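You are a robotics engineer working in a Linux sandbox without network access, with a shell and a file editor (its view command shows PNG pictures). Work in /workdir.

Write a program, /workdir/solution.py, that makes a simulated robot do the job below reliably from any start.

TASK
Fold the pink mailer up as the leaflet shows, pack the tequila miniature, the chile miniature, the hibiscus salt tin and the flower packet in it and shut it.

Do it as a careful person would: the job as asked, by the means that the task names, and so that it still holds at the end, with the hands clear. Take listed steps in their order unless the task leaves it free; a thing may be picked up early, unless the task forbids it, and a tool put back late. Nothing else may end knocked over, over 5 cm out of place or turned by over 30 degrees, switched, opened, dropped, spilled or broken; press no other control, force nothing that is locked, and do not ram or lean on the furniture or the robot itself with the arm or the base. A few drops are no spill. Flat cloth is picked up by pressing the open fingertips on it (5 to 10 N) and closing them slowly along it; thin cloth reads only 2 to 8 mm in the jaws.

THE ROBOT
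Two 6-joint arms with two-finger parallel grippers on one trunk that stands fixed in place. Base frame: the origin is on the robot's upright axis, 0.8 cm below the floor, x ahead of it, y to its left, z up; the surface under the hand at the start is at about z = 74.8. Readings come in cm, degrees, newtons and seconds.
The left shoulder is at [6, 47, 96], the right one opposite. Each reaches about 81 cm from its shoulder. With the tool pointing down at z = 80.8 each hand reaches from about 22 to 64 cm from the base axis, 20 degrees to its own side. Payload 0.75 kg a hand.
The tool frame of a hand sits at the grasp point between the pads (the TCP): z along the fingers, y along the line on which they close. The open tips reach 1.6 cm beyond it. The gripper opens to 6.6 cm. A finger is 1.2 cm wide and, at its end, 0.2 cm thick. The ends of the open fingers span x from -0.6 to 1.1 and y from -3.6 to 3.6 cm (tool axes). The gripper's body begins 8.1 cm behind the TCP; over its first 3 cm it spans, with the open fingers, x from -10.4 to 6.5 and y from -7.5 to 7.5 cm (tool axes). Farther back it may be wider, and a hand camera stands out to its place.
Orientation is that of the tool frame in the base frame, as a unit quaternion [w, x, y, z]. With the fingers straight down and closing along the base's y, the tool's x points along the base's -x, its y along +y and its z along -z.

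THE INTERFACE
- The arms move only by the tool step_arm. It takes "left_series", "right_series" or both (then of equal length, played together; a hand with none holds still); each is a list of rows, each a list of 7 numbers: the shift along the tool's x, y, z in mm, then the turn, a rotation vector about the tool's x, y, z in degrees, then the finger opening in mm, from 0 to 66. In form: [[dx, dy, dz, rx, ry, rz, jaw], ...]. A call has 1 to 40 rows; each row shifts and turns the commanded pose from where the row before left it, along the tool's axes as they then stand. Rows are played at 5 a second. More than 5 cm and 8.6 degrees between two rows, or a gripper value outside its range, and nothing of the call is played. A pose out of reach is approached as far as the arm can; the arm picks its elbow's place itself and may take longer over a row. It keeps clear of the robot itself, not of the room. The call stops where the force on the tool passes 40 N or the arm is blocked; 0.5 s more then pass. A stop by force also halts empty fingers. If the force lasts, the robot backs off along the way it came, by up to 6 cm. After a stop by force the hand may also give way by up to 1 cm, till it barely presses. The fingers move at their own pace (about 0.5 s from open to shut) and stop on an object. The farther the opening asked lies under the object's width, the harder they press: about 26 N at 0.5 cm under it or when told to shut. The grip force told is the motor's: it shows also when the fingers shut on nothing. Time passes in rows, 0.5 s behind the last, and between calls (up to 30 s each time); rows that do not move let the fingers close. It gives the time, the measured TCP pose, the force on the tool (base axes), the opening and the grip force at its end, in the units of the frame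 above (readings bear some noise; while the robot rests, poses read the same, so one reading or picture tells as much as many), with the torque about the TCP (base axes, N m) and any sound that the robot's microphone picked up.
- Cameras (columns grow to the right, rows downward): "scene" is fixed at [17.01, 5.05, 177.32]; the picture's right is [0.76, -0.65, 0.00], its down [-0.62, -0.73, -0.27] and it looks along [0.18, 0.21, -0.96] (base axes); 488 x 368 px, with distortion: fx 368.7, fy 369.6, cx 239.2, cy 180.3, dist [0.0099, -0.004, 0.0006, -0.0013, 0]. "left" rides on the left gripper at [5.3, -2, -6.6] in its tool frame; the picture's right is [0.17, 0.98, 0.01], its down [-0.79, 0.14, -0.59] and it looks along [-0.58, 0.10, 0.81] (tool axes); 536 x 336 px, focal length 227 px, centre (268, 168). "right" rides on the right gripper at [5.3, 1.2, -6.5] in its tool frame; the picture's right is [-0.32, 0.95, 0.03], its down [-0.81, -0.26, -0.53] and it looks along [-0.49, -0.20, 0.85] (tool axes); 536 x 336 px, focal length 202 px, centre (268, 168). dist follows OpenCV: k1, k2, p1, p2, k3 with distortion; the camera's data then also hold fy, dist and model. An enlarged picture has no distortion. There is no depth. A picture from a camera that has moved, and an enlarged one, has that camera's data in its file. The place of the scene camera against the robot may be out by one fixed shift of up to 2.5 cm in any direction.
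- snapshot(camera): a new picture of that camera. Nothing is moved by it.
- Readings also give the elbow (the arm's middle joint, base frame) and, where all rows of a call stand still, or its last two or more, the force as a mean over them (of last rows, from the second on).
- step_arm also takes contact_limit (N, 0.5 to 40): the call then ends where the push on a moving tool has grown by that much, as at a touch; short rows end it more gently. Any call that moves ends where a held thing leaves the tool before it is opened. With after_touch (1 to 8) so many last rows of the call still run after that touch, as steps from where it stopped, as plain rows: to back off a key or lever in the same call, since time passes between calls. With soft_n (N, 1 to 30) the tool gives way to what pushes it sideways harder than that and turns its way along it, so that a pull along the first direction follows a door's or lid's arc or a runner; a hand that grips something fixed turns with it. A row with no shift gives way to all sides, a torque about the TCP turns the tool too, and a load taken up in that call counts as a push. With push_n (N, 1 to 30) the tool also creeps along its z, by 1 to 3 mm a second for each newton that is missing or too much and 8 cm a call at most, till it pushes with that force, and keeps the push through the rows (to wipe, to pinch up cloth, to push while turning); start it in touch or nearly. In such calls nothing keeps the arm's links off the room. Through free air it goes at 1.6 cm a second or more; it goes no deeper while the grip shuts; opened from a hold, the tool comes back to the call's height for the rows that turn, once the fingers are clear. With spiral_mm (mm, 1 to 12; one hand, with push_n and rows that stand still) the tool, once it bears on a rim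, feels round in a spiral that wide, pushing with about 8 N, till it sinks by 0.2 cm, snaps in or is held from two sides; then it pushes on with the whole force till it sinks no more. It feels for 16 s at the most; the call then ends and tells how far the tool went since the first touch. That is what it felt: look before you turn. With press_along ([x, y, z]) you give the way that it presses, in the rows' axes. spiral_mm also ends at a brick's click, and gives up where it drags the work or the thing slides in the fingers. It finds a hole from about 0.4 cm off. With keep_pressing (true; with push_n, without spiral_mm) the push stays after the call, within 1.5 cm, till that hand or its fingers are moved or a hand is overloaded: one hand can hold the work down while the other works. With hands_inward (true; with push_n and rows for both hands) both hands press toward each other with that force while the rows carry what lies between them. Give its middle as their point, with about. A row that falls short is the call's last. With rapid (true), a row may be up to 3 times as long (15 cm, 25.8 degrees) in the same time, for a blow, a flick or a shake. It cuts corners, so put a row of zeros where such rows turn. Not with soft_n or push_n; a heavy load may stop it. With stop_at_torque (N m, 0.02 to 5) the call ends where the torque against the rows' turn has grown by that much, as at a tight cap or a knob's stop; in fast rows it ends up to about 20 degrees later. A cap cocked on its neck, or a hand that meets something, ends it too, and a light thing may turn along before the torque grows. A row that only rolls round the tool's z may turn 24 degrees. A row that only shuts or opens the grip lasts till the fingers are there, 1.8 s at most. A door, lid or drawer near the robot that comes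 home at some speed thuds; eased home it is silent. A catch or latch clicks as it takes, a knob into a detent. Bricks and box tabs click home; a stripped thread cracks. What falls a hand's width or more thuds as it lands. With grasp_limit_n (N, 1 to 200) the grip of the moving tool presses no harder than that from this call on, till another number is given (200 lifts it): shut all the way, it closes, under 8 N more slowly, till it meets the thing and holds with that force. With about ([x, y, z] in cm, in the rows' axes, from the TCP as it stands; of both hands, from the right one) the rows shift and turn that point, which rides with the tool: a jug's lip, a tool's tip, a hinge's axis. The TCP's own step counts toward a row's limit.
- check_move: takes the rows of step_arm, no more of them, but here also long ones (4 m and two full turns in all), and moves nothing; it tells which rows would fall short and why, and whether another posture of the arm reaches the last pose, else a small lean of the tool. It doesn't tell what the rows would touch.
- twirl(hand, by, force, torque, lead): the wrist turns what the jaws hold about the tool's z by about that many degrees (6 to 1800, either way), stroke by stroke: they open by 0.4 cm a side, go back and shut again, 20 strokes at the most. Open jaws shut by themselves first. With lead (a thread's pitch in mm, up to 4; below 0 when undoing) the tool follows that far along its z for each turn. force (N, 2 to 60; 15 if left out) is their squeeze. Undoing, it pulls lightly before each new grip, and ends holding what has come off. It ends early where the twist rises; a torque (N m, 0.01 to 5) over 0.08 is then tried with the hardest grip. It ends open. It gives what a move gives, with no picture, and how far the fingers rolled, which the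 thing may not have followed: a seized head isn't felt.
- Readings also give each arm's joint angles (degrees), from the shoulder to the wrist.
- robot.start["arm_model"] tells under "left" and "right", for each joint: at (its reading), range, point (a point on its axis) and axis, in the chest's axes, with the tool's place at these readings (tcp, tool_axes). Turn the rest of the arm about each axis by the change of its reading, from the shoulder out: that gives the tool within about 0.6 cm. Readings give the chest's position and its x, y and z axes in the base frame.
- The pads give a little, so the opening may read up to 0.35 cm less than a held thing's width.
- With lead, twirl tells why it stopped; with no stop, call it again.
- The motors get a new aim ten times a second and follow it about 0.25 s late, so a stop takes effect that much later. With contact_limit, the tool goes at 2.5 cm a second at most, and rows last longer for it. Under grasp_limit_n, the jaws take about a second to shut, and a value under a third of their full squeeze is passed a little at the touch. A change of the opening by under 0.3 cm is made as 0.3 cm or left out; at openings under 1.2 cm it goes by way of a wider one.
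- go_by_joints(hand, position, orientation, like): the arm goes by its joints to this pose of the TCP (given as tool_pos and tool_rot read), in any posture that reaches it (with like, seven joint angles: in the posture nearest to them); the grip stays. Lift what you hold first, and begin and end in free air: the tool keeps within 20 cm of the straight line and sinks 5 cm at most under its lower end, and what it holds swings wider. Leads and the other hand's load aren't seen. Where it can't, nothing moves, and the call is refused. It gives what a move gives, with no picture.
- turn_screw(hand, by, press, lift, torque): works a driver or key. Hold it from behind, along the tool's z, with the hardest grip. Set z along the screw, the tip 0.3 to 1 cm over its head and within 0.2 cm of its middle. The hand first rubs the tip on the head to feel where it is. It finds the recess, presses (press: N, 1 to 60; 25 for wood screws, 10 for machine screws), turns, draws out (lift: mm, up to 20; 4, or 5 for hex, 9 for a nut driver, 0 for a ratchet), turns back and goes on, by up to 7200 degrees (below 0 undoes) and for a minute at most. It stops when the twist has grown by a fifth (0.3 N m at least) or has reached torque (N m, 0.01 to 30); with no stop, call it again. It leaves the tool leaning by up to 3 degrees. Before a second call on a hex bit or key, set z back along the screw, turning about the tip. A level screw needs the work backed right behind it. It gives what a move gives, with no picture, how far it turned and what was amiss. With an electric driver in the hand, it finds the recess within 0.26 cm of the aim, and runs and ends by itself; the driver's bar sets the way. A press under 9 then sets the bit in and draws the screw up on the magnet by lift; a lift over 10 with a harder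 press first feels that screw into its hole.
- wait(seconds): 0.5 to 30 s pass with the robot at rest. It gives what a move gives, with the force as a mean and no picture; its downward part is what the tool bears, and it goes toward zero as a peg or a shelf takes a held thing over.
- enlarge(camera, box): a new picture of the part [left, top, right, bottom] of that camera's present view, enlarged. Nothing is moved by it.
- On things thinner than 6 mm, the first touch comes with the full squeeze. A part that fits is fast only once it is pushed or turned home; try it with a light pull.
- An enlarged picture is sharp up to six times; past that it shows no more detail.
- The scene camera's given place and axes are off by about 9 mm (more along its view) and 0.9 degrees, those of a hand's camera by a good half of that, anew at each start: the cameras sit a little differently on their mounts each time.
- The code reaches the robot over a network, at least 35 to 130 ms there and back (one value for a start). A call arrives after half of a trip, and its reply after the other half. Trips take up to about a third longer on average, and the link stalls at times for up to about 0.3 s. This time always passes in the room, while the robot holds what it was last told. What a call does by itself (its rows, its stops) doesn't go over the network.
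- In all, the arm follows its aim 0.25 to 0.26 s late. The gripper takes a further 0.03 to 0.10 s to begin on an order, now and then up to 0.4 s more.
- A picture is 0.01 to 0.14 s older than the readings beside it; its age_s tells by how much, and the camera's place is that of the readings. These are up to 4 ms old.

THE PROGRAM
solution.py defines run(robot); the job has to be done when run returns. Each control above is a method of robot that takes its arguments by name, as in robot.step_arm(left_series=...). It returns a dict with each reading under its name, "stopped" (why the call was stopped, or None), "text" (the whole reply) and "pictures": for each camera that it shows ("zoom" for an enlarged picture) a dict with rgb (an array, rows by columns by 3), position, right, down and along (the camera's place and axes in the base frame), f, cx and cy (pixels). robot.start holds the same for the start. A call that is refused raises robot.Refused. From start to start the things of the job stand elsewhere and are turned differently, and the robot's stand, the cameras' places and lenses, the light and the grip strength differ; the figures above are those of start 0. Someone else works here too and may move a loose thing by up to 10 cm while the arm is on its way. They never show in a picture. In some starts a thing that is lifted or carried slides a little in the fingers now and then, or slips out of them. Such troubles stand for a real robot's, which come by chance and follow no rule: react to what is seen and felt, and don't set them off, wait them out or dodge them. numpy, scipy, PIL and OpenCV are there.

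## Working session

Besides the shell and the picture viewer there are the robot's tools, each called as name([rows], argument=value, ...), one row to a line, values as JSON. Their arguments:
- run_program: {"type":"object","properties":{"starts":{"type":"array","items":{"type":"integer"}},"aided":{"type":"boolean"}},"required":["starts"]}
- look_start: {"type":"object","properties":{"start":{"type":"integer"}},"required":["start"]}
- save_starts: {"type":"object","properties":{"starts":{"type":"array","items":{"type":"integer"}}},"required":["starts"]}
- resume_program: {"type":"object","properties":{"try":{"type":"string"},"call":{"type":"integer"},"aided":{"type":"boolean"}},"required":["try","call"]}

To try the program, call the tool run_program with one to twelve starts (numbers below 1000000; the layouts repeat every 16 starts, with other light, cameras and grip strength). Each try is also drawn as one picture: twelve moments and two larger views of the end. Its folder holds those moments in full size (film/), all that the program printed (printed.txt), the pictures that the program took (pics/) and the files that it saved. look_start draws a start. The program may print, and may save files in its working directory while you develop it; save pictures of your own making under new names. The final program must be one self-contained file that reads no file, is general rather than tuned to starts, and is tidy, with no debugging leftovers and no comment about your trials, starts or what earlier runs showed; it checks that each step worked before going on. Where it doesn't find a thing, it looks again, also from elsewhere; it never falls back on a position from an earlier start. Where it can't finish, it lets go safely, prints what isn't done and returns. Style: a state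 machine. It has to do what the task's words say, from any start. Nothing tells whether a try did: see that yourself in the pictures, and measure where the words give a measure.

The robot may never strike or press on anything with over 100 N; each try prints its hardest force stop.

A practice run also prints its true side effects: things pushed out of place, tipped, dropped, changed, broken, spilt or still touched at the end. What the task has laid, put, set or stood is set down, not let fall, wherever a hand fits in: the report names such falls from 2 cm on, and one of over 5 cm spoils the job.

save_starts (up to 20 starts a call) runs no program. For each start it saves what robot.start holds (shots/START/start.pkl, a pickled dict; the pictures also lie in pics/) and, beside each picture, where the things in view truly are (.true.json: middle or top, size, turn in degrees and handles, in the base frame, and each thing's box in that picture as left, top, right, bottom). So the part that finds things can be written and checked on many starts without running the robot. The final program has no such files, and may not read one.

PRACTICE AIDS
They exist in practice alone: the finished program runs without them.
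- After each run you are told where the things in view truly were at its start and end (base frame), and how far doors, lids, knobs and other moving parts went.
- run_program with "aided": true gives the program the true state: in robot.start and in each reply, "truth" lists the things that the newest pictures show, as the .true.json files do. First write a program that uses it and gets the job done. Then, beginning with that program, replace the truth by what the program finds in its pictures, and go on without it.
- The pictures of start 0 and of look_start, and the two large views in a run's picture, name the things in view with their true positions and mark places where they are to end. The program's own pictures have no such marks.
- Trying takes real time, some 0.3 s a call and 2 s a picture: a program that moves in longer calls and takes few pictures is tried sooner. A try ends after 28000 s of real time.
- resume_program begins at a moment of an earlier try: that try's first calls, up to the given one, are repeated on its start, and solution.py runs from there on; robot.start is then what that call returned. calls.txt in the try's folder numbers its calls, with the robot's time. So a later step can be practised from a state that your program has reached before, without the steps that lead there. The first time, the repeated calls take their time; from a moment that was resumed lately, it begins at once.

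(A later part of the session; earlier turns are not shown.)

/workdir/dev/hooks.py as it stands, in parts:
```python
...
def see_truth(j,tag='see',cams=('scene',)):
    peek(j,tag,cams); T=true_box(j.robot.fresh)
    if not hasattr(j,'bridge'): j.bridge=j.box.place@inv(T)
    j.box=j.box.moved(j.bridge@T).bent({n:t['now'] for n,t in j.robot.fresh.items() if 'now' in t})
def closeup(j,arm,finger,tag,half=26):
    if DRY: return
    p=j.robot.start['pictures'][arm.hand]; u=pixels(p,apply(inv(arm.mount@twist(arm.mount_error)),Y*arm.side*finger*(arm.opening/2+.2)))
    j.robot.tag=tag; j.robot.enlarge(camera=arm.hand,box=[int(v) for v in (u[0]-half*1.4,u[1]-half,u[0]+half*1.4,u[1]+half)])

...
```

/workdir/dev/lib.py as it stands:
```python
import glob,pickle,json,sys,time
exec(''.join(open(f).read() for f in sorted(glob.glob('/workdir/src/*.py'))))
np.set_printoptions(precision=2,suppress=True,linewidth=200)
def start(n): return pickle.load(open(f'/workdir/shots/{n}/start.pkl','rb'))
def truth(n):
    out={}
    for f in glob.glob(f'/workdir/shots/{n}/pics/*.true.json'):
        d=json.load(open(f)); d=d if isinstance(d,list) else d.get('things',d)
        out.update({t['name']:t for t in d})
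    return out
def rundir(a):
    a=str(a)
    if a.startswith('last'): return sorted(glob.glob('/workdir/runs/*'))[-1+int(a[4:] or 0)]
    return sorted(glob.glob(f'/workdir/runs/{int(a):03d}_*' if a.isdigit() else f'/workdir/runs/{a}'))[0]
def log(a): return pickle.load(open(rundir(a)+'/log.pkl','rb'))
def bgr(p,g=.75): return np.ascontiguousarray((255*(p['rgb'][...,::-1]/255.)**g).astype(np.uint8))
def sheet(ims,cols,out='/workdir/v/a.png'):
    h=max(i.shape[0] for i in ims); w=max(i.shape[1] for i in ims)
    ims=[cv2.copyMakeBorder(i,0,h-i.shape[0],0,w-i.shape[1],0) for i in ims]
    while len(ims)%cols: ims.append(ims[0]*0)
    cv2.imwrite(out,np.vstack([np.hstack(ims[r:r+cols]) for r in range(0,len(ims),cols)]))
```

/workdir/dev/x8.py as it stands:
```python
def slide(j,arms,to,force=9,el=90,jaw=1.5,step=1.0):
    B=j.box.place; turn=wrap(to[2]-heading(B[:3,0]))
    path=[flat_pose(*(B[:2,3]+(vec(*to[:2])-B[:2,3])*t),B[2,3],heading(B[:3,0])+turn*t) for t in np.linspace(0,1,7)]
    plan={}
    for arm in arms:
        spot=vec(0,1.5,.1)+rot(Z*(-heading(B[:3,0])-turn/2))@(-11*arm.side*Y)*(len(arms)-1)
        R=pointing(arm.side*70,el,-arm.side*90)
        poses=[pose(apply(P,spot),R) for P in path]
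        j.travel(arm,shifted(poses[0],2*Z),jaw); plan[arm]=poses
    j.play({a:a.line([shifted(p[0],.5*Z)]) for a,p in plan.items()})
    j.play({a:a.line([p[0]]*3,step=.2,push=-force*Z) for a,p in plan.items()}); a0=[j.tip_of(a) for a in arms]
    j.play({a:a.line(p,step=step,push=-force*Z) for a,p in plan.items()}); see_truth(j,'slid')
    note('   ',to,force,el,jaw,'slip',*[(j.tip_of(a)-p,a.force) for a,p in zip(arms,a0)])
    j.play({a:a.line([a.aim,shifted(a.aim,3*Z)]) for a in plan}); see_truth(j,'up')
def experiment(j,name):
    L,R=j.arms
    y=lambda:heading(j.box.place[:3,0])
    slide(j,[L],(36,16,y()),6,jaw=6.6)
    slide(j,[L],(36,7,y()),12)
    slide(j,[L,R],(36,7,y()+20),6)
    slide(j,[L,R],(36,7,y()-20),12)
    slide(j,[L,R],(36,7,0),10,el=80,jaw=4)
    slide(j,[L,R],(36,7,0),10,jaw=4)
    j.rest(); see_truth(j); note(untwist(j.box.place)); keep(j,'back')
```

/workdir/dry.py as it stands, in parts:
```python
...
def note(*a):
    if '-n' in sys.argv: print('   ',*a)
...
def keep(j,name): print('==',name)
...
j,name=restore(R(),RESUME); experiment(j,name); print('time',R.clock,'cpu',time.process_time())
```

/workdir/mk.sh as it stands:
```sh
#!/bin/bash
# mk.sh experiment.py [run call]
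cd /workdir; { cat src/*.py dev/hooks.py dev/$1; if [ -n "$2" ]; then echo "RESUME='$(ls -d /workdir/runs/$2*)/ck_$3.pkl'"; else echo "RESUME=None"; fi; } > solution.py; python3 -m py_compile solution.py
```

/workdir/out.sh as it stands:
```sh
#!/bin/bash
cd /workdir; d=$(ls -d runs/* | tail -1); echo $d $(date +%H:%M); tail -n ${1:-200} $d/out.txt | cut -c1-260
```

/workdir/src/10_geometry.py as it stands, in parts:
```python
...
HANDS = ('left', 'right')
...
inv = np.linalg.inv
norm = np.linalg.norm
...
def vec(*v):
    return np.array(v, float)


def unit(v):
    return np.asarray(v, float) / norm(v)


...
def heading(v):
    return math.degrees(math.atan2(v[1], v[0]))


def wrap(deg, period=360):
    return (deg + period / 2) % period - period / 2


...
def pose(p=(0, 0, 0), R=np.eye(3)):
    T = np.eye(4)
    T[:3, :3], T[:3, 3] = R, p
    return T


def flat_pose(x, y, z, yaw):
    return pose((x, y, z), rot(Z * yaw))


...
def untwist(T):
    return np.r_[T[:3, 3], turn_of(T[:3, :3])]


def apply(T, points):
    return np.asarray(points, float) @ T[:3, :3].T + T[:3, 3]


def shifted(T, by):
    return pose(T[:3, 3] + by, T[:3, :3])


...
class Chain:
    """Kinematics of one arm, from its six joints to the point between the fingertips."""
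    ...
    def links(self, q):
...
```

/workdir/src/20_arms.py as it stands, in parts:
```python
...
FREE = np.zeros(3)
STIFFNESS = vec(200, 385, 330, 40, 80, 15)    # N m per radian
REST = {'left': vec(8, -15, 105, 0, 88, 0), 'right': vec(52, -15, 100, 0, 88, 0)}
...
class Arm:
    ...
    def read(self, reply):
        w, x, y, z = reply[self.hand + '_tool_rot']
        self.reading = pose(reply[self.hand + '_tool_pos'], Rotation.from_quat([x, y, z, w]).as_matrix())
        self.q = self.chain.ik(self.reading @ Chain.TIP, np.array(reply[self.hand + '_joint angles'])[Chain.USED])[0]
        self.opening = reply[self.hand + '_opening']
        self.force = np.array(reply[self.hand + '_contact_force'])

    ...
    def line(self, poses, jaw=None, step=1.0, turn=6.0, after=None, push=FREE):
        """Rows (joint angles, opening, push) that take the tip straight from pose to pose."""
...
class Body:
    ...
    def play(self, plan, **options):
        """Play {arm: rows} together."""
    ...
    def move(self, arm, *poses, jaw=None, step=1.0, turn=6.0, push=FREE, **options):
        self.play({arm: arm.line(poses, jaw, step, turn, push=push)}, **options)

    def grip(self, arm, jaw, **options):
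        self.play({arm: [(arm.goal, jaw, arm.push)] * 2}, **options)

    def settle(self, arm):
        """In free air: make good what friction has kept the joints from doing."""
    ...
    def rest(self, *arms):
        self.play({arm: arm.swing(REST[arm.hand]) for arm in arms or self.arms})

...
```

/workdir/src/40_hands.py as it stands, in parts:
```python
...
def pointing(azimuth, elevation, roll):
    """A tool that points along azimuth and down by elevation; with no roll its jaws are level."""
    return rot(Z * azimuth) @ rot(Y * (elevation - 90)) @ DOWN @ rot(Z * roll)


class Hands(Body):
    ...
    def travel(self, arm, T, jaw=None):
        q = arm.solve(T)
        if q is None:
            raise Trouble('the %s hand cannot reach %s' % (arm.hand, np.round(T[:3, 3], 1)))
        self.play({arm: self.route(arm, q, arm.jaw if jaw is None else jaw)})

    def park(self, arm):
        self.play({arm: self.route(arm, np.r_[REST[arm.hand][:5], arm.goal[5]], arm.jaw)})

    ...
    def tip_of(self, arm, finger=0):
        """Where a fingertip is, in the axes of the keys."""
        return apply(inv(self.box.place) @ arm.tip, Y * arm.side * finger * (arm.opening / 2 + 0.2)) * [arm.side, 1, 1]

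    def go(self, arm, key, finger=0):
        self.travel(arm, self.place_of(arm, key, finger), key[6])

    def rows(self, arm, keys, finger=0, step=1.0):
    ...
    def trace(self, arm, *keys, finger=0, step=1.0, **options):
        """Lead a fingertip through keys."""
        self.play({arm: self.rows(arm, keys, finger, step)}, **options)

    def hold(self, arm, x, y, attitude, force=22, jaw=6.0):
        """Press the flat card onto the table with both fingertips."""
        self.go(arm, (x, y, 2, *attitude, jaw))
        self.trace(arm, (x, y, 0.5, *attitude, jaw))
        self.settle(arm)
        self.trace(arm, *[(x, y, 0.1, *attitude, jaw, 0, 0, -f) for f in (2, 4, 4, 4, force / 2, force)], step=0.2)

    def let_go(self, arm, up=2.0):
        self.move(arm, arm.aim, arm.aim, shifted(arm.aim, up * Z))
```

```bash
cd /workdir && ./out.sh 24 | grep -v up:
```

```text
runs/026_start9 02:20
[46 88s] slid: l [2.5 3.4 0.1] e[-0.4 -0.1 -0. ] |  | [34.0, 16.5, 74.4] -37.0 0
    (36, 16, -39.08758576818211) 6 90 6.6 slip (array([-0.92,  0.63,  0.01]), array([-8.1,  4.6,  5.4]))
[53 96s] slid: l [ 6.4 -3.5  0.1] e[-0.2  1.4 -0. ] |  | [36.2, 8.7, 74.4] -35.0 0
    (36, 7, -37.31828723818844) 12 90 1.5 slip (array([-0.41, -0.29,  0.01]), array([-5.2, 11.5, 13.8]))
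[61 108s] slid: l [-8.2  8.4  0. ] e[ 0.1  0.6 -0.1] r [ 6.1 -7.9  0.1] e[-1.2 -0.1 -0. ] |  | [36.2, 8.3, 74.4] -26.0 0
    (36, 7, -14.889668477353297) 6 90 1.5 slip (array([ 2.19, -1.9 , -0.02]), array([ 7.3, -4.5, -1. ])) (array([ 0.31,  0.24, -0.01]), array([-9.1, -9.5,  6.4]))
[69 116s] slid: l [-3.9 10.5  0.1] e[-1.  -0.3 -0. ] r [  4.6 -10.3   0.1] e[ 1.3  0.  -0. ] |  | [36.5, 7.0, 74.4] -36.0 0
    (36, 7, -46.20474741072458) 12 90 1.5 slip (array([-0.24, -0.19,  0.  ]), array([-11.4,   7.1,  14.2])) (array([-1.01, -0.79,  0.02]), array([9.5, 6.9, 4.1]))
[77 125s] slid: l [-10.5   8.2   0.4] e[0.4 0.9 0.3] r [ 5.4 -5.5  0.4] e[-1.7 -0.1  0.3] |  | [36.1, 8.6, 74.4] -19.0 0
    (36, 7, 0) 10 80 4 slip (array([ 3.14, -2.29,  0.02]), array([ 8.6, -2.6,  2.4])) (array([ 0.91,  0.68, -0.03]), array([-7.7, -4.6, 13.1]))
[85 134s] slid: l [-5.7 10.7  0.1] e[ 0.2  0.8 -0. ] r [ 2.5 -9.2  0.1] e[-1.8  0.3 -0. ] |  | [36.4, 8.5, 74.4] -13.0 0
    (36, 7, 0) 10 90 4 slip (array([ 2.9 , -1.42,  0.01]), array([ 7.1, -2.2,  0.7])) (array([0.02, 0.13, 0.01]), array([-10.6,  -7.6,   8.8]))
[89 140s] see: |  | [36.5, 8.4, 74.4] -12.0 0
[ 37.06   7.97  74.44   0.     0.   -12.21]
=== back at call 89, 140s, cpu 1
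```

```bash
cd /workdir && python3 - <<'E'
s=open('dev/x8.py').read()
s=s.replace("j.play({a:a.line(p,step=step,push=-force*Z) for a,p in plan.items()}); see_truth(j,'slid')","""rows={a:None for a in plan}
    for a,p in plan.items():
        for A,Bb in zip(p,p[1:]): rows[a]=a.line([Bb],step=5,push=force*(.5*unit((Bb-A)[:3,3])-Z),after=rows[a])
    j.play({a:r+r[-1:] for a,r in rows.items()}); see_truth(j,'slid')""").replace("np.linspace(0,1,7)","np.linspace(0,1,11)")
s=s.replace("slide(j,[L,R],(36,7,0),10,el=80,jaw=4)\n    slide(j,[L,R],(36,7,0),10,jaw=4)","slide(j,[L,R],(35,5,0),10,el=80,jaw=1.5)")
open('dev/x8.py','w').write(s)
E
./mk.sh x8.py 023 41
```

```text
(no output)
```

resume_program(try="023_start9", call=41, aided=true)

```text
start 9: the program ran to its end; ended at 134 s after 40 calls; force stops 0; side effects: none; picture: runs/027_start9/film.png
truly, at the start (base frame, cm): pink mailer middle [31.8, 16.8, 74.4], turned -39.0 degrees; tequila miniature middle [22.1, 50.1, 75.2], turned 34.0 degrees; pink mailer inside top [32.1, 17.1, 74.5], turned -39.0 degrees; chile miniature middle [27.6, -9.7, 75.2], turned -47.0 degrees; hibiscus salt tin middle [40.2, 48.9, 75.1], turned 177.0 degrees; flower packet middle [42.7, -13.9, 75.2], turned -4.0 degrees; pink mailer front wall middle [26.2, 9.8, 74.4], turned to 0.0 degrees (shut 90.0, open 0.0); pink mailer right front ear middle [35.7, 2.3, 74.4], turned to -0.0 degrees (shut 90.0, open 0.0); pink mailer right outer wall middle [41.9, 8.7, 74.4], turned to -0.0 degrees (shut 90.0, open 0.0); pink mailer right wall top middle [44.5, 6.6, 74.4], turned to 0.0 degrees (shut 90.0, open 0.0); pink mailer left front ear middle [16.8, 17.5, 74.4], turned to -0.0 degrees (shut 90.0,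 open 0.0); pink mailer right inner wall middle [47.1, 4.5, 74.4], turned to 0.0 degrees (shut 90.0, open 0.0); pink mailer left lid wing middle [34.5, 37.5, 74.4], turned to 0.0 degrees (shut 90.0, open 0.0); pink mailer left back ear middle [27.9, 31.2, 74.4], turned to 0.0 degrees (shut 90.0, open 0.0); pink mailer left outer wall middle [21.8, 24.8, 74.4], turned to -0.0 degrees (shut 90.0, open 0.0); pink mailer back wall middle [37.4, 23.7, 74.4], turned to -0.0 degrees (shut 90.0, open 0.0)
truly, at the end (base frame, cm): pink mailer middle [35.7, 6.4, 74.4], turned -18.0 degrees; tequila miniature middle [22.1, 50.1, 75.2], turned 34.0 degrees; pink mailer inside top [35.8, 6.8, 74.5], turned -18.0 degrees; chile miniature middle [27.6, -9.7, 75.2], turned -47.0 degrees; hibiscus salt tin middle [40.2, 48.9, 75.1], turned 177.0 degrees; flower packet middle [42.7, -13.9, 75.2], turned -4.0 degrees; pink mailer tuck flap middle [43.9, 31.3, 74.4], turned to 0.0 degrees (shut 90.0, open 0.0); pink mailer left lid wing middle [30.9, 26.8, 74.4], turned to 0.0 degrees (shut 90.0, open 0.0); pink mailer lid middle [41.2, 23.3, 74.4], turned to 0.0 degrees (shut 90.0, open 0.0); vodka bottle middle [44.0, -48.4, 92.4], turned -101.0 degrees; pink mailer left back ear middle [27.0, 18.6, 74.4], turned to 0.0 degrees (shut 90.0, open 0.0); pink mailer front wall middle [32.9, -2.1, 74.4], turned to -0.0 degrees (shut 90.0, open 0.0); pink mailer left front ear middle [21.5, 1.8, 74.4], turned to 0.0 degrees (shut 90.0, open 0.0); pink mailer back wall middle [38.5, 14.9, 74.4], turned to -0.0 degrees (shut 90.0, open 0.0); pink mailer right lid wing middle [51.7, 20.0, 74.4], turned to 0.1 degrees (shut 90.0, open 0.0); pink mailer right front ear middle [44.5, -5.7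, 74.4], turned to 0.0 degrees (shut 90.0, open 0.0)
truly, parts that move: pink mailer front wall turns from 90 (shut) to 0 (open) degrees: 0 at the start, 0 to 0 on the way, -0 at the end; pink mailer right front ear turns from 90 (shut) to 0 (open) degrees: -0 at the start, -0 to -0 on the way, 0 at the end; pink mailer right outer wall turns from 90 (shut) to 0 (open) degrees: -0 at the start, -0 to -0 on the way, 0 at the end; pink mailer right wall top turns from 90 (shut) to 0 (open) degrees: 0 at the start, 0 to 0 on the way, 0 at the end; pink mailer left front ear turns from 90 (shut) to 0 (open) degrees: -0 at the start, -0 to -0 on the way, 0 at the end; pink mailer right inner wall turns from 90 (shut) to 0 (open) degrees: 0 at the start, 0 to 0 on the way, 0 at the end; pink mailer left lid wing turns from 90 (shut) to 0 (open) degrees: 0 at the start, 0 to 0 on the way, 0 at the end; pink mailer left back ear turns from 90 (shut) to 0 (open) degrees: 0 at the start, 0 to 0 on the way, 0 at the end
```

```bash
cd /workdir && ./out.sh 24 | grep -v up:
```

```text
runs/027_start9 02:22
[46 89s] slid: l [2.8 3.7 0.1] e[-0.2  0.3 -0. ] |  | [32.6, 16.6, 74.4] -38.0 0
    (36, 16, -39.08758576818211) 6 90 6.6 slip (array([-2.28,  1.8 , -0.01]), array([-7.7,  4.9,  4.1]))
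[53 97s] slid: l [ 7.9 -3.6  0.1] e[-0.1  0.4 -0. ] |  | [35.2, 9.5, 74.4] -35.0 0
    (36, 7, -38.40739023663561) 12 90 1.5 slip (array([-1.8 , -1.31,  0.  ]), array([-6. , 10.8, 10.9]))
[61 110s] slid: l [-7.   7.9  0. ] e[-0.   0.3 -0.1] r [ 8.2 -7.8  0.1] e[-0.7  0.  -0. ] |  | [36.0, 8.2, 74.4] -24.0 0
    (36, 7, -15.624301423568163) 6 90 1.5 slip (array([ 1.63, -1.66, -0.03]), array([ 7.1, -2.8, -0.1])) (array([ 0.42,  0.21, -0.01]), array([-9.9, -9.9,  6.7]))
[69 118s] slid: l [-2.7 11.1  0. ] e[-0.3 -0.  -0.1] r [  3.6 -10.4   0.1] e[ 0.6 -0.2  0. ] |  | [35.8, 7.1, 74.4] -39.0 0
    (36, 7, -44.41324863317652) 12 90 1.5 slip (array([-0.59,  0.07, -0.01]), array([-9.9,  6.1,  8.6])) (array([-0.26, -0.48,  0.02]), array([10.9,  6.4,  3.9]))
[77 127s] slid: l [-10.4   5.4   0.2] e[-0.1  0.7  0.1] r [ 8.  -6.8  0.2] e[-0.5 -0.1  0.1] |  | [35.7, 6.5, 74.4] -18.0 0
    (35, 5, 0) 10 80 1.5 slip (array([ 3.91, -2.55, -0.02]), array([ 6.9, -1.6,  4.2])) (array([1.15, 0.47, 0.  ]), array([-9.5, -7.9,  9.2]))
[81 134s] see: |  | [35.7, 6.4, 74.4] -18.0 0
[ 36.29   5.97  74.44   0.     0.   -18.51]
=== back at call 81, 134s, cpu 1
```

```bash
cd /workdir && cat > dev/x8.py <<'E'
def slide(j,spots,to,force=9,el=85,jaw=1.5,mu=.3):
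    B=j.box.place; turn=wrap(to[2]-heading(B[:3,0])); arms=j.arms[:len(spots)]
    path=[flat_pose(*(B[:2,3]+(vec(*to[:2])-B[:2,3])*t),B[2,3],heading(B[:3,0])+turn*t) for t in np.linspace(0,1,13)]
    plan={}
    for arm,spot in zip(arms,spots):
        R=pointing(arm.side*70,el,-arm.side*90)
        poses=[pose(apply(P,(*spot,.1)),R) for P in path]
        j.travel(arm,shifted(poses[0],2*Z),jaw); plan[arm]=poses
    j.play({a:a.line([shifted(p[0],.5*Z)]) for a,p in plan.items()})
    j.play({a:a.line([p[0]]*3,step=.2,push=-force*Z) for a,p in plan.items()}); a0=[j.tip_of(a) for a in arms]
    rows={a:None for a in plan}
    for a,p in plan.items():
        for i,(A,Bb) in enumerate(zip(p,p[1:])): rows[a]=a.line([Bb],step=5,push=force*(mu*min(1,(i+1)/4)*unit((Bb-A)[:3,3])-Z),after=rows[a])
    note('--',spots,np.round(to),force,el,jaw,mu)
    for k in range(3):
        j.play({a:r[4*k:4*k+4] for a,r in rows.items()}); see_truth(j,'slid')
        note('   slip',round(heading(j.box.place[:3,0]),1),*[x for a,p in zip(arms,a0) for x in (j.tip_of(a)-p,a.force)])
    j.play({a:a.line([a.aim,shifted(a.aim,3*Z)]) for a in plan}); see_truth(j,'up')
def experiment(j,name):
    L,R=j.arms
    y=lambda:heading(j.box.place[:3,0])
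    slide(j,[(0,2)],(36,7,y()),18)
    slide(j,[(-8.5,5.2),(8.5,-5.2)],(36,7,y()+25),18)
    slide(j,[(-8.5,5.2),(8.5,-5.2)],(36,7,y()-25),10)
    slide(j,[(-8,22.7),(8.8,-11.3)],(35,5,0),14,jaw=0.3)
    j.rest(); see_truth(j); note(untwist(j.box.place)); keep(j,'back')
E
./mk.sh x8.py 023 41; ./dry.py -q | tail -5
```

```text
Traceback (most recent call last):
  File "/workdir/./dry.py", line 33, in <module>
    j,name=restore(R(),RESUME); experiment(j,name); print('time',R.clock,'cpu',time.process_time())
                                ~~~~~~~~~~^^^^^^^^
  File "<string>", line 811, in experiment
  File "<string>", line 796, in slide
  File "<string>", line 623, in travel
Trouble: the right hand cannot reach [35.8  7.  76.5]
```

resume_program(try="023_start9", call=41, aided=true)

```text
start 9: the program ran to its end; ended at 133 s after 49 calls; force stops 0; side effects: none; picture: runs/028_start9/film.png
truly, at the start (base frame, cm): pink mailer middle [31.8, 16.8, 74.4], turned -39.0 degrees; tequila miniature middle [22.1, 50.1, 75.2], turned 34.0 degrees; pink mailer inside top [32.1, 17.1, 74.5], turned -39.0 degrees; chile miniature middle [27.6, -9.7, 75.2], turned -47.0 degrees; hibiscus salt tin middle [40.2, 48.9, 75.1], turned 177.0 degrees; flower packet middle [42.7, -13.9, 75.2], turned -4.0 degrees; pink mailer front wall middle [26.2, 9.8, 74.4], turned to 0.0 degrees (shut 90.0, open 0.0); pink mailer right front ear middle [35.7, 2.3, 74.4], turned to -0.0 degrees (shut 90.0, open 0.0); pink mailer right outer wall middle [41.9, 8.7, 74.4], turned to -0.0 degrees (shut 90.0, open 0.0); pink mailer right wall top middle [44.5, 6.6, 74.4], turned to 0.0 degrees (shut 90.0, open 0.0); pink mailer left front ear middle [16.8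, 17.5, 74.4], turned to -0.0 degrees (shut 90.0, open 0.0); pink mailer right inner wall middle [47.1, 4.5, 74.4], turned to 0.0 degrees (shut 90.0, open 0.0); pink mailer left lid wing middle [34.5, 37.5, 74.4], turned to 0.0 degrees (shut 90.0, open 0.0); pink mailer left back ear middle [27.9, 31.2, 74.4], turned to 0.0 degrees (shut 90.0, open 0.0); pink mailer left outer wall middle [21.8, 24.8, 74.4], turned to -0.0 degrees (shut 90.0, open 0.0); pink mailer back wall middle [37.4, 23.7, 74.4], turned to -0.0 degrees (shut 90.0, open 0.0)
truly, at the end (base frame, cm): pink mailer middle [35.4, 6.8, 74.4], turned -9.0 degrees; tequila miniature middle [22.1, 50.1, 75.2], turned 34.0 degrees; pink mailer inside top [35.4, 7.2, 74.5], turned -9.0 degrees; chile miniature middle [27.6, -9.7, 75.2], turned -47.0 degrees; hibiscus salt tin middle [40.2, 48.9, 75.1], turned 177.0 degrees; flower packet middle [42.7, -13.9, 75.2], turned -4.0 degrees; pink mailer tuck flap middle [39.6, 32.6, 74.4], turned to 0.0 degrees (shut 90.0, open 0.0); pink mailer left lid wing middle [27.4, 26.2, 74.4], turned to -0.0 degrees (shut 90.0, open 0.0); pink mailer lid middle [38.2, 24.3, 74.4], turned to 0.0 degrees (shut 90.0, open 0.0); vodka bottle middle [44.0, -48.4, 92.4], turned -101.0 degrees; pink mailer right lid wing middle [49.1, 22.7, 74.4], turned to 0.0 degrees (shut 90.0, open 0.0); pink mailer left back ear middle [24.8, 17.5, 74.4], turned to 0.0 degrees (shut 90.0, open 0.0); pink mailer left front ear middle [22.0, 0.1, 74.4], turned to 0.0 degrees (shut 90.0, open 0.0); pink mailer front wall middle [34.0, -2.0, 74.4], turned to -0.0 degrees (shut 90.0, open 0.0); pink mailer back wall middle [36.8, 15.7, 74.4], turned to -0.0 degrees (shut 90.0, open 0.0)
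truly, parts that move: pink mailer front wall turns from 90 (shut) to 0 (open) degrees: 0 at the start, 0 to 0 on the way, -0 at the end; pink mailer right front ear turns from 90 (shut) to 0 (open) degrees: -0 at the start, -0 to -0 on the way, 0 at the end; pink mailer right outer wall turns from 90 (shut) to 0 (open) degrees: -0 at the start, -0 to -0 on the way, 0 at the end; pink mailer right wall top turns from 90 (shut) to 0 (open) degrees: 0 at the start, 0 to 0 on the way, 0 at the end; pink mailer left front ear turns from 90 (shut) to 0 (open) degrees: -0 at the start, -0 to -0 on the way, 0 at the end; pink mailer right inner wall turns from 90 (shut) to 0 (open) degrees: 0 at the start, 0 to 0 on the way, -0 at the end; pink mailer left lid wing turns from 90 (shut) to 0 (open) degrees: 0 at the start, 0 to 0 on the way, -0 at the end; pink mailer left back ear turns from 90 (shut) to 0 (open) degrees: 0 at the start, 0 to 0.1 on the way, 0 at the end
```

```bash
cd /workdir && ./out.sh 50 | grep -v 'up:\|slid:'
```

```text
runs/028_start9 02:24
-- [(0, 2)] [ 36.   7. -39.] 18 85 1.5 0.3
   slip -38.4 [-0.09 -0.   -0.  ] [-8.  10.9 18.7]
   slip -37.4 [-0.19 -0.08 -0.  ] [-6.2 12.  17.7]
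   slip -36.8 [-0.22 -0.09 -0.01] [-5.8 11.6 17.4]
-- [(-8.5, 5.2), (8.5, -5.2)] [ 36.   7. -12.] 18 85 1.5 0.3
   slip -32.7 [ 0.04 -0.26  0.01] [8.3 0.6 5.9] [ 0.01  0.16 -0.  ] [-12.1 -11.4  17.4]
   slip -27.2 [ 0.42 -1.27 -0.01] [5.5 0.2 5.9] [0.06 0.26 0.  ] [-11.2 -11.1  15.6]
   slip -22.6 [ 0.56 -1.65 -0.  ] [ 2.5 10.4 15.4] [0.13 0.55 0.  ] [-11.3 -13.2  16.4]
-- [(-8.5, 5.2), (8.5, -5.2)] [ 36.   7. -46.] 10 85 1.5 0.3
   slip -26.4 [-0.09  0.16  0.05] [-7.   2.  12.5] [-0.11 -0.23  0.01] [10.2  8.8  4.2]
   slip -32.4 [-0.23  0.47  0.02] [-6.8  3.1  6.9] [-0.28 -0.6   0.01] [8.9 9.5 4. ]
   slip -38.7 [-0.35  0.65  0.02] [-7.5  3.4  8.5] [-0.44 -0.8   0.03] [9.4 7.3 4.2]
-- [(-8, 22.7), (8.8, -11.3)] [35  5  0] 14 85 0.3 0.3
   slip -30.4 [ 1.52 -1.01  0.02] [ 7.5 -0.3  2.9] [ 0.12  0.26 -0.01] [-10.4  -5.8  12. ]
   slip -18.9 [ 2.32 -1.53  0.04] [ 7.5 -0.4  2.8] [ 0.34  0.54 -0.01] [-9.8 -7.  12.8]
   slip -9.7 [ 4.38 -2.79  0.01] [ 5.1 -2.2 -4.2] [ 0.6   0.81 -0.02] [-12.   -6.8  11.6]
[90 133s] see: |  | [35.4, 6.8, 74.4] -9.0 0
[35.92  6.38 74.44  0.    0.   -9.54]
=== back at call 90, 133s, cpu 1
```

```bash
cd /workdir && cat > dev/x9.py <<'E'
def rub(j,a,p,N,tag):
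    T=pose(p,pointing(heading(p-a.shoulder),90,0)); j.travel(a,shifted(T,2*Z),1.5); j.move(a,shifted(T,.5*Z)); j.move(a,T,T,T,step=.2,push=-N*Z)
    q=a.goal.copy(); t=unit(np.cross(Z,p-a.shoulder)); out=[]
    for d in (5,9,4,-1,-5):
        j.play({a:[(a.goal+(q+[d,0,0,0,0,0]-a.goal)*k/6,1.5,-N*Z) for k in range(1,7)]}); out.append(f"{a.force@t:.1f}/{a.force[2]:.0f}")
    note(tag,N,*out); j.let_go(a); see_truth(j)
def experiment(j,name):
    L,R=j.arms
    P=lambda x,y,z:apply(j.box.place,(x,y,z))
    rub(j,L,P(0,17,1.5),0,'air'); rub(j,L,P(0,17,.1),15,'drag')
    j.hold(R,0,-8,(70,70,0),30)
    rub(j,L,P(0,17,.1),6,'card'); rub(j,L,vec(48,37,j.table+.1),10,'table')
    j.let_go(R); j.park(L); see_truth(j)
    for jaw,f,el in ((0,0,90),(4,-1,84)):
      for x in (8.5,9.1,9.3,9.5):
        K=lambda z,F=0,dx=0,dy=0:(-x+dx,-3.1+dy,z,0,el,90,jaw,0,0,-F)
        j.go(R,K(1.5),f); j.trace(R,K(.5),finger=f); j.settle(R); j.trace(R,K(0,4),K(0,8),K(0,8),finger=f,step=.2); note('slot',jaw,x,j.tip_of(R,f)); j.let_go(R,1.5)
    see_truth(j)
E
./mk.sh x9.py 028 90; ./dry.py -q | tail -5
```

```text
time 112.39999999999996 cpu 1.00715555
```

resume_program(try="028_start9", call=90, aided=true)

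```text
start 9: the program ran to its end; ended at 257 s after 94 calls; force stops 0; side effects: the hand isn't clear of kit box; picture: runs/029_start9/film.png
truly, at the start (base frame, cm): pink mailer middle [31.8, 16.8, 74.4], turned -39.0 degrees; tequila miniature middle [22.1, 50.1, 75.2], turned 34.0 degrees; pink mailer inside top [32.1, 17.1, 74.5], turned -39.0 degrees; chile miniature middle [27.6, -9.7, 75.2], turned -47.0 degrees; hibiscus salt tin middle [40.2, 48.9, 75.1], turned 177.0 degrees; flower packet middle [42.7, -13.9, 75.2], turned -4.0 degrees; pink mailer front wall middle [26.2, 9.8, 74.4], turned to 0.0 degrees (shut 90.0, open 0.0); pink mailer right front ear middle [35.7, 2.3, 74.4], turned to -0.0 degrees (shut 90.0, open 0.0); pink mailer right outer wall middle [41.9, 8.7, 74.4], turned to -0.0 degrees (shut 90.0, open 0.0); pink mailer right wall top middle [44.5, 6.6, 74.4], turned to 0.0 degrees (shut 90.0, open 0.0); pink mailer left front ear middle [16.8, 17.5, 74.4], turned to -0.0 degrees (shut 90.0, open 0.0); pink mailer right inner wall middle [47.1, 4.5, 74.4], turned to 0.0 degrees (shut 90.0, open 0.0); pink mailer left lid wing middle [34.5, 37.5, 74.4], turned to 0.0 degrees (shut 90.0, open 0.0); pink mailer left back ear middle [27.9, 31.2, 74.4], turned to 0.0 degrees (shut 90.0, open 0.0); pink mailer left outer wall middle [21.8, 24.8, 74.4], turned to -0.0 degrees (shut 90.0, open 0.0); pink mailer back wall middle [37.4, 23.7, 74.4], turned to -0.0 degrees (shut 90.0, open 0.0)
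truly, at the end (base frame, cm): pink mailer middle [36.8, 8.4, 74.4], turned -8.0 degrees; tequila miniature middle [22.1, 50.1, 75.2], turned 34.0 degrees; pink mailer inside top [36.8, 8.8, 74.5], turned -8.0 degrees; chile miniature middle [27.5, -10.7, 75.2], turned -54.0 degrees; hibiscus salt tin middle [40.2, 48.9, 75.1], turned 177.0 degrees; flower packet middle [42.7, -13.9, 75.2], turned -4.0 degrees; pink mailer left outer wall middle [24.0, 10.1, 74.4], turned to 0.1 degrees (shut 90.0, open 0.0); pink mailer left front ear middle [23.6, 1.3, 74.4], turned to 0.0 degrees (shut 90.0, open 0.0); pink mailer left wall top middle [20.7, 10.6, 74.4], turned to 0.0 degrees (shut 90.0, open 0.0); pink mailer front wall middle [35.6, -0.5, 74.4], turned to 0.0 degrees (shut 90.0, open 0.0); pink mailer left inner wall middle [17.4, 11.0, 74.4], turned to 0.0 degrees (shut 90.0, open 0.0); pink mailer left back ear middle [26.0, 18.8, 74.4], turned to 0.0 degrees (shut 90.0, open 0.0); pink mailer back wall middle [38.0, 17.3, 74.4], turned to -0.0 degrees (shut 90.0, open 0.0); pink mailer right front ear middle [47.6, -2.0, 74.4], turned to 0.0 degrees (shut 90.0, open 0.0); pink mailer right outer wall middle [49.6, 6.6, 74.4], turned to 0.0 degrees (shut 90.0, open 0.0); pink mailer left lid wing middle [28.3, 27.5, 74.4], turned to 0.0 degrees (shut 90.0, open 0.0)
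truly, parts that move: pink mailer front wall turns from 90 (shut) to 0 (open) degrees: 0 at the start, 0 to 0 on the way, 0 at the end; pink mailer right front ear turns from 90 (shut) to 0 (open) degrees: -0 at the start, -0 to -0 on the way, 0 at the end; pink mailer right outer wall turns from 90 (shut) to 0 (open) degrees: -0 at the start, -0 to -0 on the way, 0 at the end; pink mailer right wall top turns from 90 (shut) to 0 (open) degrees: 0 at the start, 0 to 0 on the way, 0 at the end; pink mailer left front ear turns from 90 (shut) to 0 (open) degrees: -0 at the start, -0 to -0 on the way, 0 at the end; pink mailer right inner wall turns from 90 (shut) to 0 (open) degrees: 0 at the start, 0 to 0 on the way, -0 at the end; pink mailer left lid wing turns from 90 (shut) to 0 (open) degrees: 0 at the start, 0 to 0 on the way, 0 at the end; pink mailer left back ear turns from 90 (shut) to 0 (open) degrees: 0 at the start, 0 to 0.1 on the way, 0 at the end
```

```bash
cd /workdir && ./out.sh 50; tail -3 runs/028_start9/calls.txt | cut -c1-150
```

```text
runs/029_start9 02:28
air 0 -0.0/2 1.4/3 -0.2/2 -0.9/1 -0.3/1
[100 149s] see: l [ 1.1 20.3  3.2] e[-0.4  0.1 -0.3] |  | [35.4, 6.8, 74.4] -9.0 0
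drag 15 5.8/11 5.8/13 -5.2/11 -6.0/13 -5.8/11
[110 163s] see: l [ 1.1 20.2  1.9] e[-0.4 -0.  -0.2] |  | [37.0, 8.5, 74.4] -8.0 0
card 6 6.0/7 5.2/8 -5.8/6 -7.8/7 -5.4/6
[125 186s] see: l [ 0.8 20.3  1.8] e[-0.6  0.  -0.3] r [-0.  -8.   0.3] e[-0.  -0.   0.2] |  | [37.0, 8.6, 74.4] -8.0 0
table 10 13.6/14 9.0/11 -5.2/14 -9.8/12 -8.5/9
[135 200s] see: l [ 6.  33.7  1.5] e[-0.4 -0.1 -0.3] r [-0.  -8.1  0.3] e[-0.  -0.   0.2] |  | [37.0, 8.6, 74.4] -8.0 0
[138 205s] see: r [-0.  -8.3  1.9] e[ 0.  -0.3 -0.2] |  | [37.0, 8.5, 74.4] -8.0 0
slot 0 8.5 [-8.56 -3.2   0.12]
slot 0 9.1 [-9.09 -3.13 -0.18]
slot 0 9.3 [-9.28 -3.14  0.11]
slot 0 9.5 [-9.43 -2.89  0.11]
slot 4 8.5 [-8.52 -3.09  0.1 ]
slot 4 9.1 [-9.17 -3.17 -0.14]
slot 4 9.3 [-9.39 -3.19 -0.2 ]
slot 4 9.5 [-9.61 -3.15  0.12]
[184 257s] see: r [-7.5 -3.4  1. ] e[-0.1 -0.3 -0.7] |  | [36.8, 8.4, 74.4] -8.0 0
88 128.4 s enlarge
89 133.2 s step_arm
90 133.2 s enlarge
```

```bash
cd /workdir && cat > dev/an8.py <<'E'
exec(open('/workdir/dev/lib.py').read())
st=start(9)
for run,ns in ((28,range(55,88)),):
  M=pickle.load(open(rundir(run)+'/mot.pkl','rb'))
  for m in M:
    if m[0]['n'] not in ns: continue
    for r,h in zip(m,HANDS):
        if norm(r['push'])==0 or h=='right': continue
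        ch=Chain(st['arm_model'][h],np.array(st['chest position']))
        F,ax,pt=ch.links(r['q']); J=np.cross(ax,F[:3,3]-pt)/100
        tcp=(F@inv(Chain.TIP))[:3,3]; tau=-(np.cross(ax,tcp-pt)/100@r['force']+ax@np.array(r['torque']))
        print(r['n'],h[0],'push',r['push'].round(1),'dq',(r['q']-r['q0']).round(1),'Klag',(np.radians(r['cmd']-r['q'])*STIFFNESS)[:5].round(1),'tau',tau[:5].round(1),'Jpush',(J@r['push'])[:5].round(1))
print((J.T@np.diag(1/STIFFNESS)@J*100).round(3), F[:3,3]); print(np.radians(r['bias'])*STIFFNESS,np.radians(r['play'])*STIFFNESS)
E
python3 dev/an8.py
```

```text
56 l push [ -0.  -0. -18.] dq [-0.1  1.2  0.3 -0.  -0.2 -0.3] Klag [ 0.2  9.8  2.9  0.5 -0.8] tau [-0.2  5.1  1.2 -0.1 -0.9] Jpush [0.  7.  3.5 0.  0.1]
57 l push [ -4.6  -2.8 -18. ] dq [ 1.4 -0.4  0.7 -0.9 -0.4  3. ] Klag [ 7.6  4.3  4.7  1.1 -0.8] tau [2.5 3.1 3.1 0.8 0.9] Jpush [2.1 7.2 3.9 0.7 0.3]
59 l push [ -4.3  -3.3 -18. ] dq [ 2.7 -0.2  0.5  0.1 -0.5  2.5] Klag [ 7.4  4.9  2.6  0.8 -0.6] tau [1.7 2.7 2.4 0.6 0.5] Jpush [2.1 7.  3.5 0.7 0.1]
61 l push [ -3.8  -3.8 -18. ] dq [ 1.8  0.  -0.  -0.7 -0.   3.1] Klag [10.  10.9 -2.3  1.1 -0.3] tau [ 3.2  4.5 -0.1  1.  -1.4] Jpush [ 2.1  6.8  3.1  0.7 -0. ]
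68 l push [ -0.  -0. -10.] dq [-0.1  0.8  0.6  0.4 -0.7 -0.4] Klag [ 0.1  5.8  1.9  0.6 -0.7] tau [ 0.   3.   0.9  0.1 -0.4] Jpush [0.  3.8 1.9 0.  0.1]
69 l push [  2.8   1.2 -10. ] dq [-1.   0.3 -0.9  0.4  0.6 -2. ] Klag [-2.8  5.2  0.9  0.1 -1.1] tau [-1.5  3.4 -0.4 -0.6 -1.3] Jpush [-1.1  3.7  1.5 -0.4 -0.1]
71 l push [  2.9   0.6 -10. ] dq [-1.5  0.4 -0.8  0.   0.2 -1.5] Klag [-2.5  6.  -1.5  0.3 -0.6] tau [-1.2  1.4 -1.6 -0.4 -1.3] Jpush [-1.   3.6  1.3 -0.3 -0.3]
73 l push [  3.   0. -10.] dq [-1.1  1.  -2.   0.1  1.2 -1.2] Klag [-3.   5.   0.   0.3 -1.1] tau [-1.2  1.9 -1.6 -0.4 -1.5] Jpush [-0.9  3.6  1.1 -0.3 -0.4]
80 l push [ -0.  -0. -14.] dq [-0.   1.1  0.5  0.3 -0.5 -0.7] Klag [-0.1  5.9  5.1  0.  -1.4] tau [-0.   4.6  2.6  0.   0.1] Jpush [ 0.   5.7  2.8 -0.1  0. ]
81 l push [ -4.2   0.2 -14. ] dq [ 2.2 -6.6 13.4  0.7 -7.4  1.6] Klag [3.5 1.6 5.9 0.3 0. ] tau [1.  2.4 3.6 0.4 1.4] Jpush [0.6 5.8 4.2 0.1 0.9]
83 l push [ -4.1  -0.7 -14. ] dq [ 5.9 -5.2 10.7  0.6 -5.6  5. ] Klag [ 3.2  0.2  6.9  0.3 -0.7] tau [1.1 2.2 3.4 0.4 1.4] Jpush [0.9 5.  3.6 0.2 0.8]
85 l push [ -3.9  -1.6 -14. ] dq [10.2 -3.7  7.8 -1.8 -4.5 11.3] Klag [ 1.6 -0.1  4.9  0.9 -0.8] tau [ 0.5 -0.1  1.9  0.2  1. ] Jpush [1.  4.2 2.8 0.3 0.5]
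[[ 0.11 -0.04  0.03]
 [-0.04  0.09 -0.02]
 [ 0.03 -0.02  0.03]] [26.06 28.62 74.43]
[ 0.1  -0.19 -0.72 -0.15 -0.09 -0.02] [0.81 3.78 1.87 0.13 0.14 0.06]
```

```bash
cd /workdir && cat > dev/an8.py <<'E'
exec(open('/workdir/dev/lib.py').read())
import PIL.Image
ims=[]
for n,runs in ((6,(22,)),(9,(23,26,27,28,29))):
  st=start(n)
  for k,h in enumerate(HANDS):
    ch=Chain(st['arm_model'][h],np.array(st['chest position'])); D=[]
    for run in runs:
      for m in pickle.load(open(rundir(run)+'/mot.pkl','rb')):
        r=m[k]
        if abs(r['q']-r['q0']).max()<.02: continue
        F,ax,pt=ch.links(r['q'])
        tcp=(F@inv(Chain.TIP))[:3,3]; tau=-(np.cross(ax,tcp-pt)/100@r['force']+ax@np.array(r['torque']))
        D.append((np.radians(r['cmd']-r['q']),tau,np.ones(6)*(norm(r['push'])>0)))
    D=np.array(D); out=[]
    for j in range(6):
        A=np.c_[D[:,0,j],np.ones(len(D))]; c=np.linalg.lstsq(A,D[:,1,j],rcond=None)[0]; out.append(f"{c[0]:.0f} {c[1]:.2f} s{(A@c-D[:,1,j]).std():.2f} |")
        if n==9 and j<5:
            im=np.full((250,250,3),255,np.uint8); cv2.line(im,(0,125),(250,125),(200,)*3); cv2.line(im,(125,0),(125,250),(200,)*3)
            for a,b,p in D[:,:,j]: cv2.circle(im,(int(125+np.degrees(a)*40),int(125-b*(12 if j<3 else 40))),2,(0,0,255) if p else (255,0,0),-1)
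            ims.append(im)
    print(n,h,len(D),*out)
sheet(ims,5)
E
python3 dev/an8.py
```

```text
6 left 28 103 -0.88 s0.27 | 306 -0.01 s0.60 | 183 -1.14 s0.40 | 60 -0.82 s0.19 | -32 -0.81 s0.26 | 7 0.01 s0.06 |
6 right 99 75 -0.01 s0.30 | 62 -0.27 s1.04 | 176 -0.73 s1.42 | 41 -0.21 s0.22 | 60 0.01 s1.43 | 6 0.01 s0.05 |
9 left 165 64 -0.04 s0.30 | 143 0.87 s1.08 | 145 -0.35 s1.07 | 29 -0.25 s0.30 | 57 0.42 s0.85 | 4 0.02 s0.06 |
9 right 151 65 -0.01 s0.44 | 155 0.26 s2.14 | 166 0.58 s2.15 | 20 0.05 s0.21 | 91 0.03 s1.65 | 7 0.00 s0.07 |
```

View /workdir/v/a.png

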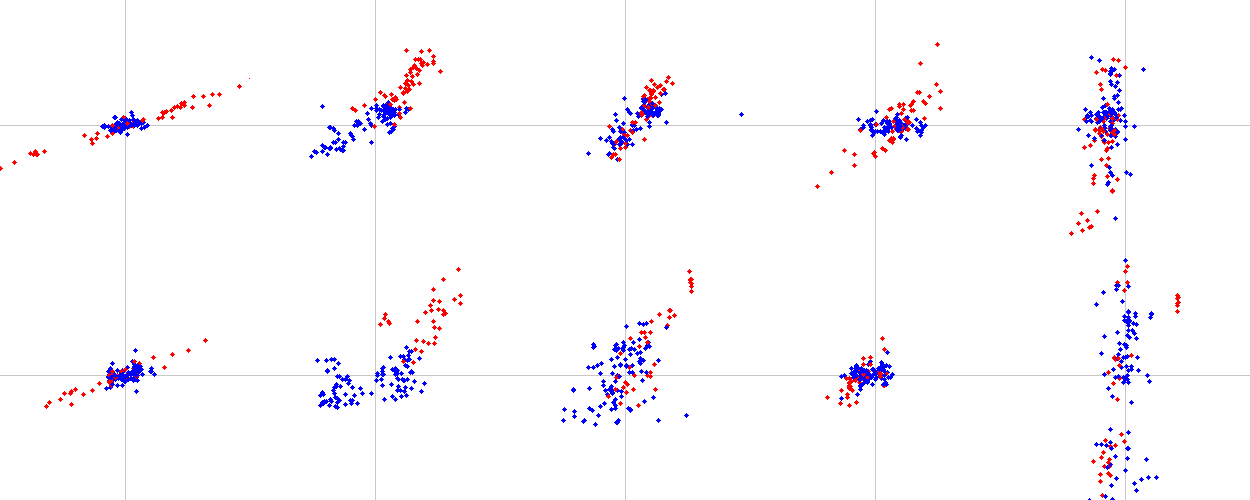

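```bash
cd /workdir && cat > dev/an8.py <<'E'
exec(open('/workdir/dev/lib.py').read())
for n,runs in ((6,(22,)),(9,(23,26,27,28,29))):
  st=start(n)
  for k,h in enumerate(HANDS):
    ch=Chain(st['arm_model'][h],np.array(st['chest position'])); D=[]
    for run in runs:
      for m in pickle.load(open(rundir(run)+'/mot.pkl','rb')):
        r=m[k]
        if abs(r['q']-r['q0']).max()<.02: continue
        F,ax,pt=ch.links(r['q'])
        tcp=(F@inv(Chain.TIP))[:3,3]; J=np.c_[np.cross(ax,tcp-pt)/100,ax]
        D.append((np.radians(r['cmd']-r['q']),J,np.r_[r['force'],r['torque']],np.tanh((r['q']-r['q0'])/.1)))
    for name in ('full','lin'):
      for fr in (0,1):
        A=[];b=[]
        for lag,J,w,s in D:
            P=-np.linalg.pinv(J if name=='full' else J[:,:3])[:3]
            A.append(np.c_[P*lag,P,P*s*fr]); b.append(w[:3])
        A=np.vstack(A); b=np.concatenate(b); c=np.linalg.lstsq(A,b,rcond=None)[0]
        print(n,h,name,'K',c[:6].round(),'c',c[6:12].round(1),'f',c[12:].round(1),'res',(A@c-b).std().round(2),'of',b.std().round(1))
E
python3 dev/an8.py; head -c 900 runs/029_start9/calls.txt | tail -3; ls runs/029_start9
```

```text
6 left full K [176. 241. 114. -45.  30. -13.] c [-99.2 -51.8 -53.2  83.7 -76.3  76.8] f [0. 0. 0. 0. 0. 0.] res 1.01 of 10.0
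6 left full K [280. 226. 102. -59.  66.  -1.] c [-176.3  -20.9  -22.5  177.3  -61.8  172.6] f [ 0.9 -0.4  0.1  0.2  0.1 -0.1] res 0.94 of 10.0
6 left lin K [    320.     291.     216.    -159.      87. -185405.] c [   -39.9     28.3    -45.     114.8     60.3 -60578.4] f [0. 0. 0. 0. 0. 0.] res 0.88 of 10.0
6 left lin K [   355.    282.    218.    -80.    136. -83542.] c [   -30.      19.9    -29.5     97.5     16.1 -72275. ] f [ -0.5  -0.8   0.1  -1.5  -0.6 -74.6] res 0.76 of 10.0
6 right full K [ 81. 109.  81.  43. -96.  -3.] c [ 2.2 -2.6 -3.2 -4.5 -3.1 -2.4] f [0. 0. 0. 0. 0. 0.] res 2.44 of 5.1
6 right full K [  72.   86.   41. -185.  -48.    7.] c [ 5.7 -2.4 -2.6 -5.7 -2.9 -5.8] f [-0.1  0.5  0.4  0.5  0.  -0. ] res 2.1 of 5.1
6 right lin K [     86.     131.     237.     -24.     268. -116628.] c [  -3.6   -1.7    2.     8.    -4.8 6099.6] f [0. 0. 0. 0. 0. 0.] res 2.19 of 5.1
6 right lin K [    86.    126.    182.     26.    233. -51983.] c [  -3.4   -1.2    1.2    7.7   -3.5 5823.5] f [    0.1     0.      0.9    -0.3     0.3 -1056.1] res 2.07 of 5.1
9 left full K [ 62. 101.  -0.  18.  18.   2.] c [ 5.6  0.3 -0.2 -6.5 -0.6 -5.7] f [0. 0. 0. 0. 0. 0.] res 3.39 of 4.8
9 left full K [ 64. 106.   5. -20.  25.  -4.] c [ 2.4  0.8  0.4 -2.5  0.2 -2.5] f [-0.1  0.3  0.8 -0.1  0.2  0.1] res 2.64 of 4.8
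9 left lin K [   72.   150.   214.   -12.   219. 93156.] c [   0.2    0.2    0.2   -0.6   -0.1 -312.7] f [0. 0. 0. 0. 0. 0.] res 2.04 of 4.8
9 left lin K [   76.   160.   169.   -26.   200. 38296.] c [   0.3    0.5   -0.1   -0.7    0.7 -385.2] f [-0.1 -0.2  0.5 -0.  -0.3 59.1] res 1.95 of 4.8
9 right full K [  46.   83.   46. -159. -144.   -5.] c [-0.3 -0.7 -0.9  1.  -1.2  0.4] f [0. 0. 0. 0. 0. 0.] res 4.41 of 7.0
9 right full K [  32.   64.   38. -150. -101.   20.] c [-0.6  0.6  0.3  1.5 -0.1  0.8] f [ 0.   0.8  0.2 -0.1  0.3  0.2] res 3.93 of 7.0
9 right lin K [    79.    206.    166.      0.    216. -74005.] c [  0.9  -1.5   2.6  -2.6  -2.8 190.6] f [0. 0. 0. 0. 0. 0.] res 3.74 of 7.0
9 right lin K [    91.    204.    141.      3.    217. -69220.] c [   1.2   -1.1    1.9   -3.4   -1.9 -168.5] f [ -0.2  -0.3   1.3   0.2  -0.1 253.8] res 3.48 of 7.0
47 88.9 s step_arm
48 88.9 s enlarge
49 9calls.txt
film
film.png
log.pkl
mot.pkl
out.txt
pics
printed.txt
solution.py
```

```bash
cd /workdir && sed -i 's/STIFFNESS = vec(200, 385, 330, 40, 80, 15)/STIFFNESS = vec(65, 350, 300, 50, 70, 15)/' src/20_arms.py && cat > dev/x9.py <<'E'
def tap(j,a,x,y,roll,F=5):
    K=lambda z,F=0:(x,y,z,0,90,roll,0,0,0,-F)
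    j.trace(a,K(.9),K(.4),step=.4); j.settle(a); j.trace(a,K(.2),K(-.2,F/2),K(-.2,F),step=.3); p=j.tip_of(a); return p
def carry(j,a,to):
    B=j.box.place; turn=wrap(to[2]-heading(B[:3,0])); G=inv(B)@shifted(a.tip,.25*Z)
    j.move(a,*[flat_pose(*(B[:2,3]+(vec(*to[:2])-B[:2,3])*t),B[2,3],heading(B[:3,0])+turn*t)@G for t in np.linspace(0,1,9)],step=1.2,turn=4)
    see_truth(j,'carried'); note(to,untwist(j.box.place),j.tip_of(a),a.opening)
def experiment(j,name):
    L,R=j.arms
    j.go(L,(-9.27,3.1,2,0,90,90,0))
    for x in (-9.27,-9.17,-9.37,-9.22,-9.32,-9.27,-9.12,-9.42,-9.27,-9.2,-9.35): note(x,tap(j,L,x,3.1,90))
    j.let_go(L); see_truth(j)
    for x in (-9.27,-9.17,-9.37,-9.22,-9.32,-9.27,-9.12,-9.42):
        p=tap(j,L,x,3.1,90); note(p)
        if p[2]<-.08: break
    j.grip(L,.5); note(L.opening,j.tip_of(L)); closeup(j,L,0,'slot',40)
    carry(j,L,(33,12,-50)); closeup(j,L,0,'slot',40); carry(j,L,(35.5,8,0)); carry(j,L,(35,5,0)); closeup(j,L,0,'slot',40)
    j.grip(L,0); j.let_go(L); see_truth(j); j.park(L); see_truth(j); keep(j,'back')
E
./mk.sh x9.py 028 90; ./dry.py -q | tail -5
```

```text
== back
time 58.39999999999999 cpu 0.664315319
```

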